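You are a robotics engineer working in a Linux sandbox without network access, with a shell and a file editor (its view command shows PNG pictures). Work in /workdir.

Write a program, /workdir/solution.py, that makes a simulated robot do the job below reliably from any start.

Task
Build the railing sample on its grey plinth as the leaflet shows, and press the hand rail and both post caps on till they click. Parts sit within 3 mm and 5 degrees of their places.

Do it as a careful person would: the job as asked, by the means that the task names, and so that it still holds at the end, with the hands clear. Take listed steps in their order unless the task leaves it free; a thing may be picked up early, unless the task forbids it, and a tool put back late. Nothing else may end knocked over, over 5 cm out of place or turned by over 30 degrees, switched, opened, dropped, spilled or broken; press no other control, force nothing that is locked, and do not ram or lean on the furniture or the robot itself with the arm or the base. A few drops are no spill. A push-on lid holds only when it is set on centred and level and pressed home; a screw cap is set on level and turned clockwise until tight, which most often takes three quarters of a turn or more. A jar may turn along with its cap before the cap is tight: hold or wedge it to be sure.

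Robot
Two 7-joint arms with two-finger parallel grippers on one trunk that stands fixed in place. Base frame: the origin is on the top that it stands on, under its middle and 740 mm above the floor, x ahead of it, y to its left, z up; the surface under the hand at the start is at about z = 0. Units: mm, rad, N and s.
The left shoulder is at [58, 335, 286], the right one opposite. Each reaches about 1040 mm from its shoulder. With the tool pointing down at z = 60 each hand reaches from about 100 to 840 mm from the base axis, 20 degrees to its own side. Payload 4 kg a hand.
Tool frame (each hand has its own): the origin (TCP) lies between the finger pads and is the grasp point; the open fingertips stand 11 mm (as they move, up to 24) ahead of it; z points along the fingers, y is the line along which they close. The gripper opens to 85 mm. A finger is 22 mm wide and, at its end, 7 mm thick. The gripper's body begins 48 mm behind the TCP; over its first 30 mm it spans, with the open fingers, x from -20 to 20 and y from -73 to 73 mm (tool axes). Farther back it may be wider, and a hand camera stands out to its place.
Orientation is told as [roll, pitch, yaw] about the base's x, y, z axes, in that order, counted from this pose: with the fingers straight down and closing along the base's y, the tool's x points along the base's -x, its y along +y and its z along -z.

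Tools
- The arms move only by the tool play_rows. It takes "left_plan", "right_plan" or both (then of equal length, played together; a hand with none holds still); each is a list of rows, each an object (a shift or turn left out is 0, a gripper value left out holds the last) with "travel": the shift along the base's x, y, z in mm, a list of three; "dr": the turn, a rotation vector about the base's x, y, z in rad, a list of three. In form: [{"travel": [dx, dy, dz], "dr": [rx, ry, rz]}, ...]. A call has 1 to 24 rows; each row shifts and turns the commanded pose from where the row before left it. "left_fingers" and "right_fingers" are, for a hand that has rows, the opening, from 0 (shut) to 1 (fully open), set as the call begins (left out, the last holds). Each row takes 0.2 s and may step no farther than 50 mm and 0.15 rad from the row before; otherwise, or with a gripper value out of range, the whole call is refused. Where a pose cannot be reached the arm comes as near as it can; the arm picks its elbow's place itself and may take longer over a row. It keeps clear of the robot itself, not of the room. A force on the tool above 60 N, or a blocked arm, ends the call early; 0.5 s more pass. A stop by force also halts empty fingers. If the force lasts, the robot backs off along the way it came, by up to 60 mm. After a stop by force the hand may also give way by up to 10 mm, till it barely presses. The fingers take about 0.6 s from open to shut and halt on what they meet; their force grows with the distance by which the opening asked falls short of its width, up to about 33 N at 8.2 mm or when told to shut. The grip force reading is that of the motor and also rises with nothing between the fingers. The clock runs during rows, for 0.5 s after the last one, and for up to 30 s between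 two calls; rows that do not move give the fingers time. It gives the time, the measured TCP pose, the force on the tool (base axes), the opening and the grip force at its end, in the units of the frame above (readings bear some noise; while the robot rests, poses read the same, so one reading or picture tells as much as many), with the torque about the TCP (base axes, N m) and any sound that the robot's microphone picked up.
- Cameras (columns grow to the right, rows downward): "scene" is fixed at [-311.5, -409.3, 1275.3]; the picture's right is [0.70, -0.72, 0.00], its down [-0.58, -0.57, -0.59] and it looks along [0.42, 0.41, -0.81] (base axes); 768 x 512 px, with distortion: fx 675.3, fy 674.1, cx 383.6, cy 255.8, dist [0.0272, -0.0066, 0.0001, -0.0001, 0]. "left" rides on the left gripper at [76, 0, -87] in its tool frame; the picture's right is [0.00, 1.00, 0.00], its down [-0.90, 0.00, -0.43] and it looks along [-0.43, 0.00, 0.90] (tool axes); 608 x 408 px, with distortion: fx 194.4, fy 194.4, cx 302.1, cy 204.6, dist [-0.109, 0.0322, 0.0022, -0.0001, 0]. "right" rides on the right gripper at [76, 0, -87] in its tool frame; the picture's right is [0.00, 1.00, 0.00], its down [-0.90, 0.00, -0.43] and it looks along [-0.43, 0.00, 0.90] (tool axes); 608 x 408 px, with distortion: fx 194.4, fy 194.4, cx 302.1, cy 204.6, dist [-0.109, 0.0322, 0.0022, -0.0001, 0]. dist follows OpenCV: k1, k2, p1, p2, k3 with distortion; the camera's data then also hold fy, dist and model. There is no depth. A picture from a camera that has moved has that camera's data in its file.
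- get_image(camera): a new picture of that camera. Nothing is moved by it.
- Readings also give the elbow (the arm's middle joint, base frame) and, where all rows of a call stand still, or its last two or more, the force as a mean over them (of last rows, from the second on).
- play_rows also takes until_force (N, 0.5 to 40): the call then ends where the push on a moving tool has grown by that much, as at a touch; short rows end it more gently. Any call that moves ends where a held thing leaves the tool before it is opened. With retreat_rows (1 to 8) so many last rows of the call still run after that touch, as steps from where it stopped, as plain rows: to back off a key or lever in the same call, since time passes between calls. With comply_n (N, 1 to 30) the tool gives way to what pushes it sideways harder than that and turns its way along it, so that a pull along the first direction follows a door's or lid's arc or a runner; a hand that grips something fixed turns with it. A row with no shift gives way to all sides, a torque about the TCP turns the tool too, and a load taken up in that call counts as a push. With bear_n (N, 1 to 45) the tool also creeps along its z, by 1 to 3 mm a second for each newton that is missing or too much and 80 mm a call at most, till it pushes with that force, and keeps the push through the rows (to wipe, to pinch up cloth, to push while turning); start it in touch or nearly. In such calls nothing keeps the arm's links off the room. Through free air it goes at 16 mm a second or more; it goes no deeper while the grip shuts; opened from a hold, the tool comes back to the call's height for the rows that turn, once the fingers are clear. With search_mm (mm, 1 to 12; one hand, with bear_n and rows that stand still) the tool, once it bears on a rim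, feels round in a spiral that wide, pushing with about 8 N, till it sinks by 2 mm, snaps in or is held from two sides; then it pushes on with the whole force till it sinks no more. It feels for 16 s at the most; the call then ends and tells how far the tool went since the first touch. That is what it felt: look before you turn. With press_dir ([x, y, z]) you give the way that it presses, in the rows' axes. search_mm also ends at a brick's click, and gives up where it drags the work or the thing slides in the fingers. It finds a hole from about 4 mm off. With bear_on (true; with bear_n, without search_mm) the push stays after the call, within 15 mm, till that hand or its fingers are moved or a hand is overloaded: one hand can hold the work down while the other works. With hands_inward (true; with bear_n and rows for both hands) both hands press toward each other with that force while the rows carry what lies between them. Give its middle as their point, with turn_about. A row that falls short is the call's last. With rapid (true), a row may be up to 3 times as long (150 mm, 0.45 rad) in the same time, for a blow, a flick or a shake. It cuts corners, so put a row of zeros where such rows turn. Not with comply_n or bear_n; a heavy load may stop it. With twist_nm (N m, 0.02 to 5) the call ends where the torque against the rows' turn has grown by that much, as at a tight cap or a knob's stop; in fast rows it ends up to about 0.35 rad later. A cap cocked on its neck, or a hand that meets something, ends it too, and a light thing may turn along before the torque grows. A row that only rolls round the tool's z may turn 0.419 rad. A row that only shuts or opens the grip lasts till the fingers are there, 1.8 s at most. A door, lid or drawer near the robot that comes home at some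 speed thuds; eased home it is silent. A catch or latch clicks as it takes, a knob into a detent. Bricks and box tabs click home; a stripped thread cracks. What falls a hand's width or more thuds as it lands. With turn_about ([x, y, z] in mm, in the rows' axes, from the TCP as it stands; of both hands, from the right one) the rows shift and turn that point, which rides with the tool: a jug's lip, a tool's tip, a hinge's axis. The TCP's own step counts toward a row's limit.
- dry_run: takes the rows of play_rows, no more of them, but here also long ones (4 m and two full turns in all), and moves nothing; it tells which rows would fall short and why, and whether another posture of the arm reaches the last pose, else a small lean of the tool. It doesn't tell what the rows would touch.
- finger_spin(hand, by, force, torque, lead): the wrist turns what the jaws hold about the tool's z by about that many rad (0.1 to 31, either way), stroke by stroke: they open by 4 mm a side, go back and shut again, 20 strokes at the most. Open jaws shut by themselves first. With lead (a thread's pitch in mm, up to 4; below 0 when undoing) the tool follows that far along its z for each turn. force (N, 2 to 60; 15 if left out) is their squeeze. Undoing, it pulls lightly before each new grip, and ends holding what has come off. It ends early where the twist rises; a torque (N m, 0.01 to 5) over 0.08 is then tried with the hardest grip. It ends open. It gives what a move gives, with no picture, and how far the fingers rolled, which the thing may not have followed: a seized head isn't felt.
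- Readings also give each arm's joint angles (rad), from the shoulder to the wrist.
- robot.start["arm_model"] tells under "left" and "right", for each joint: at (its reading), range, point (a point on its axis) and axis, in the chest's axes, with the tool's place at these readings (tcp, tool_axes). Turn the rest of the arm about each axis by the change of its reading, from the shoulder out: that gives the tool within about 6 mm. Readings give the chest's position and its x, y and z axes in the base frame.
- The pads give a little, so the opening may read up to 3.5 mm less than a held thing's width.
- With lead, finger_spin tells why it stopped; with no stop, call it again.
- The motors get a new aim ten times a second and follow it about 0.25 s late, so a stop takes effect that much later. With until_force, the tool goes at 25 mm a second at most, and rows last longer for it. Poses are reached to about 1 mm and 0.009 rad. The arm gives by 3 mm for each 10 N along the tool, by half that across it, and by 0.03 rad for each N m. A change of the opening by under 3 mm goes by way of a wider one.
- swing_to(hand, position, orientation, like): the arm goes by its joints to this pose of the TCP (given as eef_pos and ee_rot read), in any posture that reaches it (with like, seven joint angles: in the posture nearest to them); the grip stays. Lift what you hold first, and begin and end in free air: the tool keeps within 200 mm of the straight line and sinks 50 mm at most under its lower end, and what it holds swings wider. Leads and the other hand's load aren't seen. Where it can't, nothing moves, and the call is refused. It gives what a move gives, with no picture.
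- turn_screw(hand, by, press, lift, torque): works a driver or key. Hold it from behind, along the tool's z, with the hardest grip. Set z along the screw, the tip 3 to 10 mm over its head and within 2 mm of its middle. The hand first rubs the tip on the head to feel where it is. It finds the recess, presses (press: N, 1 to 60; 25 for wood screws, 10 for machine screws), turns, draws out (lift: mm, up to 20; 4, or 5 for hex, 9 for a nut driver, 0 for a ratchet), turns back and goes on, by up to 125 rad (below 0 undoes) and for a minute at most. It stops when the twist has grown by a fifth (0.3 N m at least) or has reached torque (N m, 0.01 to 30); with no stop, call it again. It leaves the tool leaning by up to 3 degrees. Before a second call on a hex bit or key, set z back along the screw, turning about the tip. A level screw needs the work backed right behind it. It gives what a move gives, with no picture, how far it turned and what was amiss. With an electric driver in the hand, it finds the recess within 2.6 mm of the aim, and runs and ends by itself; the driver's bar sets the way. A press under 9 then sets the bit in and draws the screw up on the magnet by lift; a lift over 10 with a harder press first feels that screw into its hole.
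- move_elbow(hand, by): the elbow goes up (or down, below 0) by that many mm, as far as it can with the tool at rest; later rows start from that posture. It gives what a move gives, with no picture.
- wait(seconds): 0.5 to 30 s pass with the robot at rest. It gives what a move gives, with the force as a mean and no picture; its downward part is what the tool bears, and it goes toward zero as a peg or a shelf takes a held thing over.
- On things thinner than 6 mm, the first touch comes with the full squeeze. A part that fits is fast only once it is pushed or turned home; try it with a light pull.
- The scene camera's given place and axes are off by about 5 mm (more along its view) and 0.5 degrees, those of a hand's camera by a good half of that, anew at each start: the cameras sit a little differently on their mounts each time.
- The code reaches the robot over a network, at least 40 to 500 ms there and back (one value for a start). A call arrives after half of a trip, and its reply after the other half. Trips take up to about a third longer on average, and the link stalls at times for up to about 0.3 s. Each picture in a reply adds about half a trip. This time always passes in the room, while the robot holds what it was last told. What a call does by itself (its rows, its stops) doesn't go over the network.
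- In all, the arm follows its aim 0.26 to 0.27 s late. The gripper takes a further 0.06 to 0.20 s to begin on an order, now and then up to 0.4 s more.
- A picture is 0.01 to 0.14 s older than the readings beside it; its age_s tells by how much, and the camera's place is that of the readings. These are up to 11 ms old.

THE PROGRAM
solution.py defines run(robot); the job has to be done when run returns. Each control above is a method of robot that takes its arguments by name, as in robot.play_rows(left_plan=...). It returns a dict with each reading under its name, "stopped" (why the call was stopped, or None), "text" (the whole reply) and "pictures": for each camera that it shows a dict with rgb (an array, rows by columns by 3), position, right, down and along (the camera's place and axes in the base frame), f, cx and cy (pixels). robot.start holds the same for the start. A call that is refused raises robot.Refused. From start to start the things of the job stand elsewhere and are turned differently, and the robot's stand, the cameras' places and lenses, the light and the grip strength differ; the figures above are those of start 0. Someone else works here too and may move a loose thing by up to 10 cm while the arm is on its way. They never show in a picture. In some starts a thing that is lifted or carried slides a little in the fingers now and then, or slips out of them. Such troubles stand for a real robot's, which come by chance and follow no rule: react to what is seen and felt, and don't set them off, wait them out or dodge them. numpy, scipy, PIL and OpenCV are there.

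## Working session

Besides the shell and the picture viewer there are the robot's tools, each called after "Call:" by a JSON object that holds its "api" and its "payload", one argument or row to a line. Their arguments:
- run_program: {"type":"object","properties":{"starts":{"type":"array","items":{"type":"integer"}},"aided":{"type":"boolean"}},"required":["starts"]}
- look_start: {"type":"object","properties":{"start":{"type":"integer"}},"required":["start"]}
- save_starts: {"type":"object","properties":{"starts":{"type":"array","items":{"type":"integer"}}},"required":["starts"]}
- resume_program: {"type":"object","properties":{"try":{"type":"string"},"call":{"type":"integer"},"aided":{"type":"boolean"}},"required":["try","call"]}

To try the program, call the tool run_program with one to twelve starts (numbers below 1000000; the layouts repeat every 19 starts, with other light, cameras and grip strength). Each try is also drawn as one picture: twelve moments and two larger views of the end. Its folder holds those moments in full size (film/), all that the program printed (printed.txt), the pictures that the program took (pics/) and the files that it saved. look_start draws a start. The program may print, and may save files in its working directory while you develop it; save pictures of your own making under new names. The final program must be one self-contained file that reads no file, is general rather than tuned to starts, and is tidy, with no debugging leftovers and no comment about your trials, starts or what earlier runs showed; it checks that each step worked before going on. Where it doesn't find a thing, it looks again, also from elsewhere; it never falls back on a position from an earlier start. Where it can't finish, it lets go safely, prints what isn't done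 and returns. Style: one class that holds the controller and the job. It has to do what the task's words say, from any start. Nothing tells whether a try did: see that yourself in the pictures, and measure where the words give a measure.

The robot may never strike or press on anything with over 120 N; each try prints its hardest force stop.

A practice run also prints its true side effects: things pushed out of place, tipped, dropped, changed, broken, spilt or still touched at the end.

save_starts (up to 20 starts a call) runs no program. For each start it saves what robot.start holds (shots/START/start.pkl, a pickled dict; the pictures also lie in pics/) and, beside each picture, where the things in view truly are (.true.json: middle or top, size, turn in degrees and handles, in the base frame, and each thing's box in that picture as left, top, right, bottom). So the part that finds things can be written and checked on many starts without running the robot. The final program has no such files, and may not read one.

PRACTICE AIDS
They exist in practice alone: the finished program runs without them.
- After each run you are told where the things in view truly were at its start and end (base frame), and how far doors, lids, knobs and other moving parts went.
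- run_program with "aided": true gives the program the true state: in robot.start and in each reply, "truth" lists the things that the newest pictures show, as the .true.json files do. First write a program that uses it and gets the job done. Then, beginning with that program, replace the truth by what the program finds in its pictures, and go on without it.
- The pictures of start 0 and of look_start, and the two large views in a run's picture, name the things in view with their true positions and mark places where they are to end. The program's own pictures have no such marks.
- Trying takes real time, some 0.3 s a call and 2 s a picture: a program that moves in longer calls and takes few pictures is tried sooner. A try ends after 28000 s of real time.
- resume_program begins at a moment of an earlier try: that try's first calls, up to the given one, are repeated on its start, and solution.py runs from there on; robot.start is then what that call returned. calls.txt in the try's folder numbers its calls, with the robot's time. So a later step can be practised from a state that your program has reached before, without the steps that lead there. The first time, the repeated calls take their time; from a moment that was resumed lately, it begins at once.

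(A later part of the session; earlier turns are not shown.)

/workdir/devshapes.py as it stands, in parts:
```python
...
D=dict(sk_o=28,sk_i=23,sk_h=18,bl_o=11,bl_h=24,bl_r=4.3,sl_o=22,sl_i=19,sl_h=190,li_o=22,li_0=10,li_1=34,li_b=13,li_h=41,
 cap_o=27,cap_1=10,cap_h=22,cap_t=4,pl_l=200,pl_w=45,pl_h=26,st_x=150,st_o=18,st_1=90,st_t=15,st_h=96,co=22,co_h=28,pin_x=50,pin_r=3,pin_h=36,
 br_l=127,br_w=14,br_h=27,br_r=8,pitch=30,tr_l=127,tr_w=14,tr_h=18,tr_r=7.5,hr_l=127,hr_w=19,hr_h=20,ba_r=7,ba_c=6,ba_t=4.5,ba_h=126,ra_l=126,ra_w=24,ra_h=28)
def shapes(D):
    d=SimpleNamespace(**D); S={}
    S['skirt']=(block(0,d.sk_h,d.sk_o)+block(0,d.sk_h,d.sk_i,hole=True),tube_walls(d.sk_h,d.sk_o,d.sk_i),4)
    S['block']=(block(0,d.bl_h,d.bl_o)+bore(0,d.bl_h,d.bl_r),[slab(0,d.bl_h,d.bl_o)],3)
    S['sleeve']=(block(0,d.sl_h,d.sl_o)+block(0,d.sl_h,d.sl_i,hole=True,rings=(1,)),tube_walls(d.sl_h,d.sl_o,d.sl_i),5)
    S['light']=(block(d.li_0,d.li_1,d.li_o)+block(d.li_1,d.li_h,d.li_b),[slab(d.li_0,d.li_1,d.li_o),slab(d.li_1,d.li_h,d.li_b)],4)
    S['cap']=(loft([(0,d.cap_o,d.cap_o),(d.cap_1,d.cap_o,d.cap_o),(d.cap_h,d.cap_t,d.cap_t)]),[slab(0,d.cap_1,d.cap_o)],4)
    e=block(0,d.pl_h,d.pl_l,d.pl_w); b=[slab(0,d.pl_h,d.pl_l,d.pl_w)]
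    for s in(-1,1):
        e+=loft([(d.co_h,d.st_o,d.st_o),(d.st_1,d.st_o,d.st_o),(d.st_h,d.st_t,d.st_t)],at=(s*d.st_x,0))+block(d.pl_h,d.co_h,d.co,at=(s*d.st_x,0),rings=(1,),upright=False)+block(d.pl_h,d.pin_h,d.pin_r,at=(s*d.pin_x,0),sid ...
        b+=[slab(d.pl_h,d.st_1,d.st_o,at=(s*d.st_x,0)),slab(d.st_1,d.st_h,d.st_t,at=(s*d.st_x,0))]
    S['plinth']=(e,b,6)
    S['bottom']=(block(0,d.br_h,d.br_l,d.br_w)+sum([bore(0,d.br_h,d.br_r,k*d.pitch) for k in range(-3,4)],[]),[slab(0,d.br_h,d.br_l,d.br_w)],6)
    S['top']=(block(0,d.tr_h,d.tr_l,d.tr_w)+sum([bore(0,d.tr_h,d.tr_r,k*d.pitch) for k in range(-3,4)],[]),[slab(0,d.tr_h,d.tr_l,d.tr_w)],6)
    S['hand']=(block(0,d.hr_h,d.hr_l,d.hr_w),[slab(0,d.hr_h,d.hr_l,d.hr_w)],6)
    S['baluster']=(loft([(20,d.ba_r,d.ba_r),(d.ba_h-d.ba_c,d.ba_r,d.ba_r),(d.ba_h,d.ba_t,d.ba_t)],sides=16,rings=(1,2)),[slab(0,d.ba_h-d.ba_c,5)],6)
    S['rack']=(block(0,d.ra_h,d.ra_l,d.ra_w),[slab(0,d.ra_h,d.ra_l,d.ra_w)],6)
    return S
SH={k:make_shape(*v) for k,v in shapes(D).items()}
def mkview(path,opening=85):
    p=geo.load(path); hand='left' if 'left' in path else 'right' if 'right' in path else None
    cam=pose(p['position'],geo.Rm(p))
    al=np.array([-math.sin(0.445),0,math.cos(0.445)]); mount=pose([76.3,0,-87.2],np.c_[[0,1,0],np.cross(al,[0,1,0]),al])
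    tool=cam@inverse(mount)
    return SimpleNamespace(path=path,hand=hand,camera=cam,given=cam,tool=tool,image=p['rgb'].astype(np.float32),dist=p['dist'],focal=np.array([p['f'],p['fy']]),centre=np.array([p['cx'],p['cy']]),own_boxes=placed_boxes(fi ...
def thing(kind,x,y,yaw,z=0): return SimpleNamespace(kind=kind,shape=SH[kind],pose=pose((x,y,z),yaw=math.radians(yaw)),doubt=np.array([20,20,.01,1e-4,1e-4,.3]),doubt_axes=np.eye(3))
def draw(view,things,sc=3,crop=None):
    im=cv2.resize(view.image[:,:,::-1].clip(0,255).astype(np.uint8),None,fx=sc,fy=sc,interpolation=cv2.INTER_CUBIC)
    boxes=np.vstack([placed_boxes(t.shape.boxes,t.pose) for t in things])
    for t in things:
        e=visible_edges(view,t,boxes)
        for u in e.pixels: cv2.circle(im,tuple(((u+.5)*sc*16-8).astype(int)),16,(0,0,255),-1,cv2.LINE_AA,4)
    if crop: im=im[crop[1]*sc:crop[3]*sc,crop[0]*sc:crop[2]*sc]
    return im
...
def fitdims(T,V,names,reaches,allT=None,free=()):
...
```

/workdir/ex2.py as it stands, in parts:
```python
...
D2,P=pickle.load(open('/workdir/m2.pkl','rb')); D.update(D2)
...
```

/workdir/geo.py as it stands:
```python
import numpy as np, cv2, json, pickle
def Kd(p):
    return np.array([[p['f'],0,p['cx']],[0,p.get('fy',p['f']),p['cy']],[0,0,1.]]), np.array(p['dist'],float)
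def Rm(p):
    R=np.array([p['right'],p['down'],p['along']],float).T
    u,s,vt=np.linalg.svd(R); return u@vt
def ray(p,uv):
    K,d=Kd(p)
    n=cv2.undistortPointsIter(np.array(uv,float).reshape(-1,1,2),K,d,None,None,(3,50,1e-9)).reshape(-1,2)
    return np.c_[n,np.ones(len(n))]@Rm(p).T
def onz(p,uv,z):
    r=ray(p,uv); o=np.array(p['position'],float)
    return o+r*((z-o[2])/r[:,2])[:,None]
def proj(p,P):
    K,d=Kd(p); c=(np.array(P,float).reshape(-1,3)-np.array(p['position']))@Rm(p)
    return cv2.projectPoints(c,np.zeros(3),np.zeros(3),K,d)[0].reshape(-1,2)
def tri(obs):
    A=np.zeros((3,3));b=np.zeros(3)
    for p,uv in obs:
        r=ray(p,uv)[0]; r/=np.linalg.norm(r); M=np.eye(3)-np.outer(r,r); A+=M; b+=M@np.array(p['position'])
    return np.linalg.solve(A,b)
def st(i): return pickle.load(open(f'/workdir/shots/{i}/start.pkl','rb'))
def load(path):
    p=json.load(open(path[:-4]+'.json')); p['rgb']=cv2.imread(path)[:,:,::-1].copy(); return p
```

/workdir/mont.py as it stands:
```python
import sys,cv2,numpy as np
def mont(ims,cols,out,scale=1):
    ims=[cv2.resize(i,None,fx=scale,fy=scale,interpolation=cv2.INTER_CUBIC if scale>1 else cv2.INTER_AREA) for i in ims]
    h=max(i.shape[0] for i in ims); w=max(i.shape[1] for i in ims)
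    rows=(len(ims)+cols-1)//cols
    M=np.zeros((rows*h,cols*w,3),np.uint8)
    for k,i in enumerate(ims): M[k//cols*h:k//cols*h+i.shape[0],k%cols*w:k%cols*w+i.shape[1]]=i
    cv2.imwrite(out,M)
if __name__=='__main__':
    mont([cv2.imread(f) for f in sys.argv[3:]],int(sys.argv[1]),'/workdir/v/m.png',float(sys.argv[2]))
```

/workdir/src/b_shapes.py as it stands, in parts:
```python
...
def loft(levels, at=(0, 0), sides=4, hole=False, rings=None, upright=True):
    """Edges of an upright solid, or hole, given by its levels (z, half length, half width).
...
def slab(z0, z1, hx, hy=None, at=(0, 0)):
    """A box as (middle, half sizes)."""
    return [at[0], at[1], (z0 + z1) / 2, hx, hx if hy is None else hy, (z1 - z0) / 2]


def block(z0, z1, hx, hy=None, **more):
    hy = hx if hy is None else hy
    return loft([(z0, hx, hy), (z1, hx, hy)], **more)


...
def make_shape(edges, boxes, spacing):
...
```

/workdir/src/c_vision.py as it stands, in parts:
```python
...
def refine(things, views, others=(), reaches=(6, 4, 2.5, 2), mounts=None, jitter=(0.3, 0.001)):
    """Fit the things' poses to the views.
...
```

View /workdir/v/m.png

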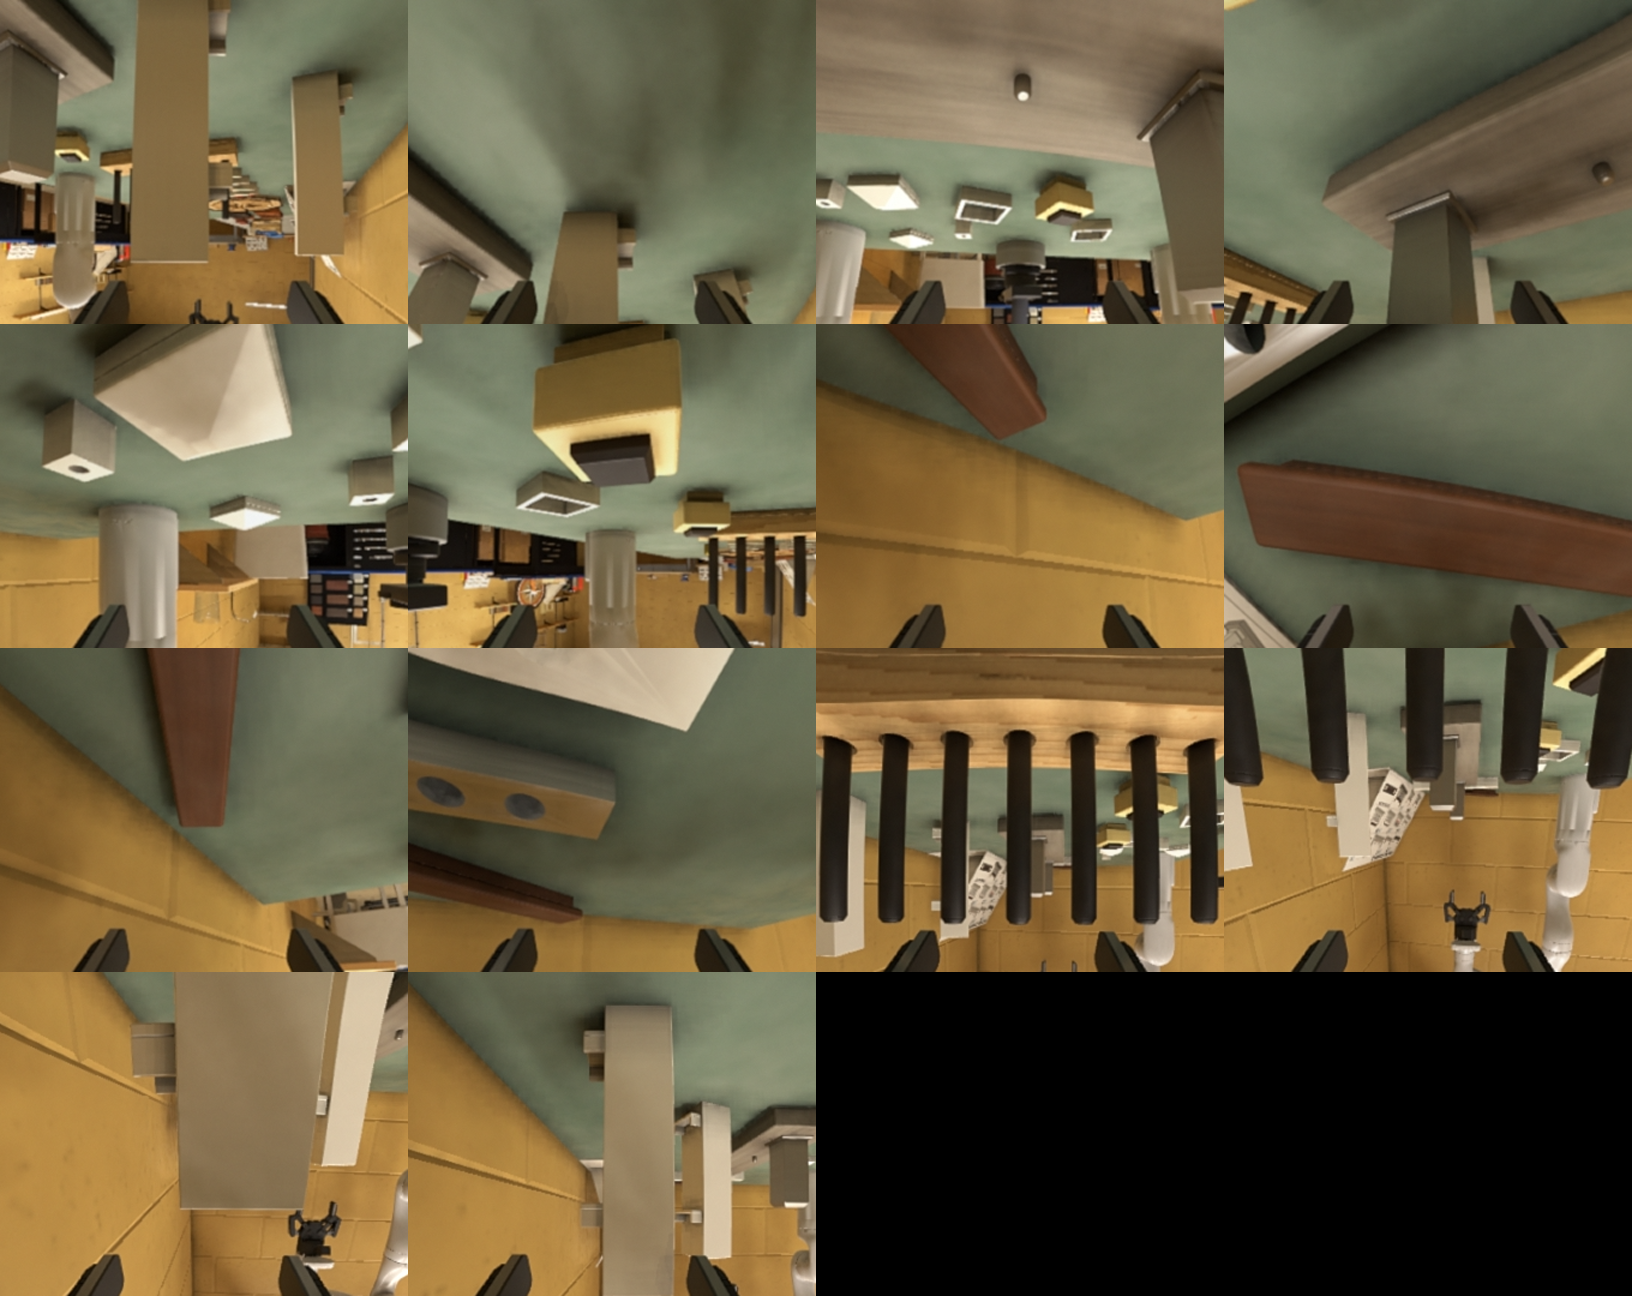

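```bash
cd /workdir; python3 - <<'E'
s=open('devshapes.py').read()
s=s.replace("    S['light']=(block(d.li_0,d.li_1,d.li_o)","""    for z0,z1,z2 in((d.b0,d.b1,d.b2),(d.b3,d.b4,d.b5)):
        cx=(d.bx+22)/2; hx=(d.bx-22)/2
        S['sleeve'][0].extend(block(z0,z1,hx,d.by,at=(cx,0),rings=(0,))); S['sleeve'][1].append(slab(z0,z1,hx,d.by,at=(cx,0)))
        S['sleeve'][0].extend(block(z0,z1,hx,d.bi,at=(cx,0),rings=(1,),upright=False))
        for s in(-1,1):
            S['sleeve'][0].extend(block(z1,z2,hx,(d.by-d.bi)/2,at=(cx,s*(d.by+d.bi)/2),rings=(1,))); S['sleeve'][1].append(slab(z1,z2,hx,(d.by-d.bi)/2,at=(cx,s*(d.by+d.bi)/2)))
    S['light']=(block(0,d.li_0,d.li_p,rings=(0,))+block(d.li_0,d.li_1,d.li_o)""")
s=s.replace("S['hand']=(block(0,d.hr_h,d.hr_l,d.hr_w),[slab(0,d.hr_h,d.hr_l,d.hr_w)],6)","S['hand']=(block(d.hr_0,d.hr_h,d.hr_l,d.hr_w)+block(0,d.hr_0,d.hr_ll,d.hr_lw,rings=(0,)),[slab(d.hr_0,d.hr_h,d.hr_l,d.hr_w),slab(0,d.hr_0,d.hr_ll,d.hr_lw)],6)")
s=s.replace("def shapes(D):","D.update(b0=20,b1=24,b2=38,b3=136,b4=140,b5=152,bx=36,by=18,bi=15,li_p=17,hr_0=10,hr_ll=111,hr_lw=18)\ndef shapes(D):")
s=s.replace("+block(d.pl_h,d.pin_h,d.pin_r,at=(s*d.pin_x,0),sides=8,rings=(1,))","+loft([(d.pl_h,d.pin_r,d.pin_r),(d.pin_h-2,d.pin_r,d.pin_r),(d.pin_h,d.pin_t,d.pin_t)],at=(s*d.pin_x,0),sides=12)").replace("hr_0=10,","hr_0=10,pin_t=2,")
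s=s.replace("block(d.pl_h,d.co_h,d.co,at=(s*d.st_x,0),rings=(1,),upright=False)","loft([(d.pl_h,d.co0,d.co0),(d.co_h,d.co,d.co)],at=(s*d.st_x,0),upright=False)").replace("hr_0=10,","hr_0=10,co0=22,")
open('devshapes.py','w').write(s)
E
cat > m4.py <<'E'
from devshapes import *
from mont import mont
import pickle
mounts,_=pickle.load(open('m1.pkl','rb')); D2,P=pickle.load(open('m2.pkl','rb')); D.update(D2)
V=[mkview(f) for f in sorted(glob.glob('runs/003_start3/pics/*.png'))+sorted(glob.glob('runs/006_start3/pics/*.png'))[3:] if 'scene' not in f]
for v in V: v.camera=v.camera@mounts[v.hand]
D.update(pl_h=25,co_h=28,pin_r=3.4,ra_h=30,ra_w=25,ba_c=3,hr_h=19,pl_w=50,pl_l=200)
for k,s in shapes(D).items(): SH[k]=make_shape(*s)
T=[]
for k,p in P: t=thing(k,0,0,0); t.pose=p; T.append(t)
T.append(thing('hand',362,528,-31))
by=lambda *k:[t for t in T if t.kind in k]
refine(by('hand'),V,reaches=(20,15,10,8,6,4))
R=(5,4,3,3,2,2,2)
fitdims(by('plinth'),V,['pl_l','pl_w','pl_h','st_x','st_o','st_1','st_t','st_h','co','co0','co_h','pin_x','pin_r','pin_h','pin_t'],R,T)
fitdims(by('cap'),V,['cap_o','cap_1','cap_h','cap_t'],R[3:],T)
fitdims(by('light'),V,['li_o','li_0','li_1','li_b','li_h','li_p'],R[2:],T)
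fitdims(by('sleeve'),V,['sl_o','sl_i','sl_h','b0','b1','b2','b3','b4','b5','bx','by','bi'],(7,6)+R,T)
fitdims(by('hand'),V,['hr_l','hr_w','hr_h','hr_0','hr_ll','hr_lw'],(6,6)+R,T)
fitdims(by('baluster','rack'),V,['ba_r','ba_c','ba_t','ba_h','ra_l','ra_w','ra_h'],R[1:],T)
g=lambda k:[v for v in V if '006_start3/pics/'+k in v.path][0]
mont([draw(g('070'),T,4,(200,0,330,110)),draw(g('074'),T,4,(240,10,370,120)),draw(g('043'),T,4,(130,90,260,200)),draw(g('017'),T,4,(280,40,410,150)),draw(g('022'),T,4,(250,110,380,220)),draw(g('060'),T,4,(240,140,370,250))],3,'v/m.png')
pickle.dump((D,[(t.kind,t.pose) for t in T]),open('m4.pkl','wb'))
E
python3 m4.py
```

```text
pl_l=199.11(0.09) pl_w=49.13(0.03) pl_h=26.48(0.06) st_x=149.99(0.04) st_o=17.31(0.03) st_1=119.36(0.13) st_t=13.61(0.07) st_h=125.01(0.09) co=20.57(0.13) co0=20.94(0.14) co_h=28.08(0.13) pin_x=54.86(0.13) pin_r=3.49(0.12) pin_h=36.57(0.16) pin_t=1.82(0.16)
cap_o=26.90(0.04) cap_1=13.48(0.08) cap_h=25.51(0.15) cap_t=4.17(0.14)
li_o=21.65(0.03) li_0=13.22(0.10) li_1=33.59(0.05) li_b=12.29(0.05) li_h=40.07(0.12) li_p=17.17(0.11)
sl_o=21.85(0.03) sl_i=18.13(0.06) sl_h=190.11(0.08) b0=16.12(0.37) b1=19.04(0.45) b2=35.61(0.59) b3=135.83(0.22) b4=140.08(0.78) b5=150.52(0.24) bx=36.04(0.12) by=17.90(0.21) bi=16.47(0.31)
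hr_l=125.75(0.22) hr_w=21.51(0.10) hr_h=21.24(0.14) hr_0=10.75(0.56) hr_ll=111.99(0.53) hr_lw=17.80(0.22)
ba_r=6.77(0.02) ba_c=3.15(0.12) ba_t=4.79(0.07) ba_h=126.37(0.06) ra_l=128.20(0.14) ra_w=25.63(0.08) ra_h=29.97(0.11)
```

View /workdir/v/m.png

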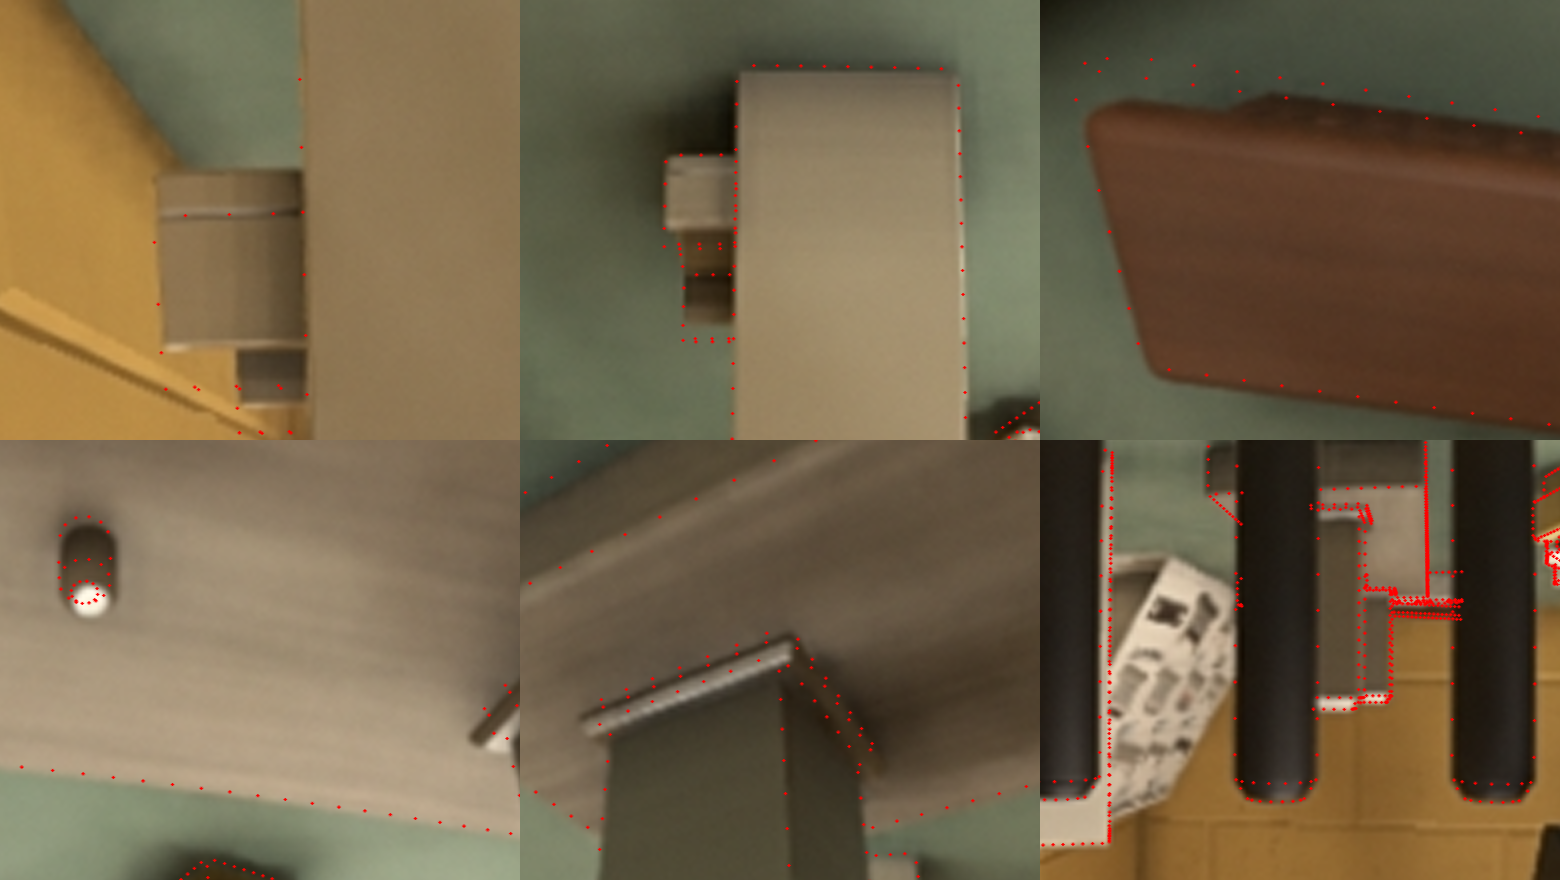

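```bash
cd /workdir && ls -la . src runs && cat src/a_head.py src/b_shapes.py
```

```text
.:
total 108
drwxr-xr-x  9 agent agent 4096 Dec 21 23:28 .
drwxr-xr-x 22 root  root  4096 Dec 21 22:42 ..
drwxr-xr-x  2 agent agent 4096 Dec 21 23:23 __pycache__
-rw-r--r--  1 agent agent 1344 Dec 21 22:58 base.py
-rw-r--r--  1 agent agent 6222 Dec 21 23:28 devshapes.py
-rw-r--r--  1 agent agent 2743 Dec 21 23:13 ex.py
-rw-r--r--  1 agent agent 3228 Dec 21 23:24 ex2.py
-rw-r--r--  1 agent agent 1123 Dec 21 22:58 geo.py
-rw-r--r--  1 agent agent 1062 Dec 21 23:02 kin0.py
-rw-r--r--  1 agent agent 2139 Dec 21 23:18 m1.pkl
-rw-r--r--  1 agent agent 1690 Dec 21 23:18 m1.py
-rw-r--r--  1 agent agent 4753 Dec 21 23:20 m2.pkl
-rw-r--r--  1 agent agent 1719 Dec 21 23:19 m2.py
-rw-r--r--  1 agent agent 1680 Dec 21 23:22 m3.py
-rw-r--r--  1 agent agent 5588 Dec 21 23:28 m4.pkl
-rw-r--r--  1 agent agent 1592 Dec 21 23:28 m4.py
-rw-r--r--  1 agent agent  570 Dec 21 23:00 mont.py
drwxr-xr-x  2 agent agent 4096 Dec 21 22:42 pics
drwxr-xr-x 10 agent agent 4096 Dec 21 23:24 runs
drwxr-xr-x 21 agent agent 4096 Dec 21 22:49 shots
-rw-r--r--  1 agent agent 3228 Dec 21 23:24 solution.py
drwxr-xr-x  2 agent agent 4096 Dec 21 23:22 src
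drwxr-xr-x  3 agent agent 4096 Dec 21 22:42 start0
drwxr-xr-x  2 agent agent 4096 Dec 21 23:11 v

runs:
total 40
drwxr-xr-x 10 agent agent 4096 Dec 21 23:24 .
drwxr-xr-x  9 agent agent 4096 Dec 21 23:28 ..
drwxr-xr-x  4 agent agent 4096 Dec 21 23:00 002_start0
drwxr-xr-x  4 agent agent 4096 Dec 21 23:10 003_start3
drwxr-xr-x  4 agent agent 4096 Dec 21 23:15 004_start3
drwxr-xr-x  4 agent agent 4096 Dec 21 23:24 005_start22
drwxr-xr-x  4 agent agent 4096 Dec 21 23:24 005_start3
drwxr-xr-x  4 agent agent 4096 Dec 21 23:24 005_start41
drwxr-xr-x  4 agent agent 4096 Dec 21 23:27 006_start22
drwxr-xr-x  4 agent agent 4096 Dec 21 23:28 006_start3

src:
total 36
drwxr-xr-x 2 agent agent 4096 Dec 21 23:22 .
drwxr-xr-x 9 agent agent 4096 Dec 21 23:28 ..
-rw-r--r-- 1 agent agent 1714 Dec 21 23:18 a_head.py
-rw-r--r-- 1 agent agent 3261 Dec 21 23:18 b_shapes.py
-rw-r--r-- 1 agent agent 8296 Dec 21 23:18 c_vision.py
-rw-r--r-- 1 agent agent 4285 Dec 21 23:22 e_arm.py
"""Build the railing sample on its plinth, in the order of the leaflet.

Every part is described by a small edge model.  The hand cameras find the parts by fitting these
models to their pictures; the arms then set them on with guarded, force-checked moves.
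Lengths are in mm, angles in rad, forces in N, and poses are 4 x 4 matrices in the base frame.
"""
import itertools
import math
from types import SimpleNamespace

import cv2
import numpy as np
from scipy import ndimage
from scipy.spatial.transform import Rotation

UP = np.array([0.0, 0.0, 1.0])
DOWN_AXES = np.diag([-1.0, 1.0, -1.0])
HANDS = ("left", "right")


# ---------------------------------------------------------------------------- poses

def unit(v):
    return v / (np.linalg.norm(v, axis=-1, keepdims=True) + 1e-12)


def turn(rotvec):
    return cv2.Rodrigues(np.asarray(rotvec, float))[0]


def turn_between(a, b):
    """The rotation vector, in the outer frame, that turns pose a to pose b."""
    return Rotation.from_matrix(b[:3, :3] @ a[:3, :3].T).as_rotvec()


def pose(place=(0, 0, 0), axes=None, yaw=0.0):
    out = np.eye(4)
    out[:3, :3] = turn(UP * yaw) if axes is None else axes
    out[:3, 3] = place
    return out


def inverse(p):
    return pose(-p[:3, :3].T @ p[:3, 3], p[:3, :3].T)


def apply(p, points):
    return np.asarray(points, float) @ p[:3, :3].T + p[:3, 3]


def nudged(p, shift=(0, 0, 0), rotvec=(0, 0, 0)):
    """The pose shifted, and turned about its own origin, along the outer frame's axes."""
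    return pose(p[:3, 3] + shift, turn(rotvec) @ p[:3, :3])


def yaw_of(p):
    return math.atan2(p[1, 0], p[0, 0])


def wrap(angle, period=2 * math.pi):
    return (angle + period / 2) % period - period / 2


# ---------------------------------------------------------------------------- models of the parts

def loft(levels, at=(0, 0), sides=4, hole=False, rings=None, upright=True):
    """Edges of an upright solid, or hole, given by its levels (z, half length, half width).

    An edge is (start, end, normal of one face, normal of the other, whether the surface is smooth there).
    """
    angles = (np.arange(sides) + 0.5) * 2 * math.pi / sides
    corners = np.c_[np.cos(angles), np.sin(angles)] * (math.sqrt(2) if sides == 4 else 1)
    loops = [np.c_[corners * (hx, hy) + at, np.full(sides, z)] for z, hx, hy in levels]
    walls = [unit(np.cross(np.roll(a, -1, 0) - a, b - a)) * (-1 if hole else 1) for a, b in zip(loops, loops[1:])]
    faces = [np.tile(-UP, (sides, 1))] + walls + [np.tile(UP, (sides, 1))]
    edges = [(loops[k][i], loops[k][(i + 1) % sides], faces[k][i], faces[k + 1][i], False)
             for k in (range(len(loops)) if rings is None else rings) for i in range(sides)]
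    if upright and not hole:
        edges += [(loops[k][i], loops[k + 1][i], wall[i - 1], wall[i], sides > 4)
                  for k, wall in enumerate(walls) for i in range(sides)]
    return edges


def slab(z0, z1, hx, hy=None, at=(0, 0)):
    """A box as (middle, half sizes)."""
    return [at[0], at[1], (z0 + z1) / 2, hx, hx if hy is None else hy, (z1 - z0) / 2]


def block(z0, z1, hx, hy=None, **more):
    hy = hx if hy is None else hy
    return loft([(z0, hx, hy), (z1, hx, hy)], **more)


def bore(z0, z1, radius, x=0.0, rings=(1,)):
    return block(z0, z1, radius, at=(x, 0), sides=12, hole=True, rings=rings)


def tube_walls(height, outer, inner):
    mid, half = (outer + inner) / 2, (outer - inner) / 2
    return [slab(0, height, *sizes, at=at) for s in (-1, 1)
            for sizes, at in (((half, outer), (s * mid, 0)), ((outer, half), (0, s * mid)))]


def make_shape(edges, boxes, spacing):
    points, tangents, normals, smooth, lengths = [], [], [], [], []
    for a, b, n1, n2, is_smooth in edges:
        length = np.linalg.norm(b - a)
        count = max(1, round(length / spacing))
        trim = min(1.0, length / 4)
        for s in trim + (np.arange(count) + 0.5) / count * (length - 2 * trim):
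            points.append(a + (b - a) * s / length)
            tangents.append((b - a) / length)
            normals.append((n1, n2))
            smooth.append(is_smooth)
            lengths.append(length / count)
    return SimpleNamespace(points=np.array(points), tangents=np.array(tangents), normals=np.array(normals),
                           smooth=np.array(smooth), lengths=np.array(lengths), boxes=np.array(boxes, float))


def finger_reach(opening):
    """How far the fingertips stand ahead of the TCP."""
    return math.sqrt(57.5 ** 2 - (opening / 2 - 5.5) ** 2) - 33


def finger_boxes(opening):
    """The fingers and their links in the tool's frame."""
    tip, gap = finger_reach(opening), opening / 2
    boxes = [slab(-95, tip - 58, 20, 62 + 11 * opening / 85)]
    for back, front, thick, wide in ((14, 0, 8, 11), (28, 14, 11, 11), (38, 28, 17, 13), (58, 38, 31, 19)):
        boxes += [slab(tip - back, tip - front, wide, thick / 2, at=(0, s * (gap + thick / 2))) for s in (-1, 1)]
    return np.array(boxes)
```

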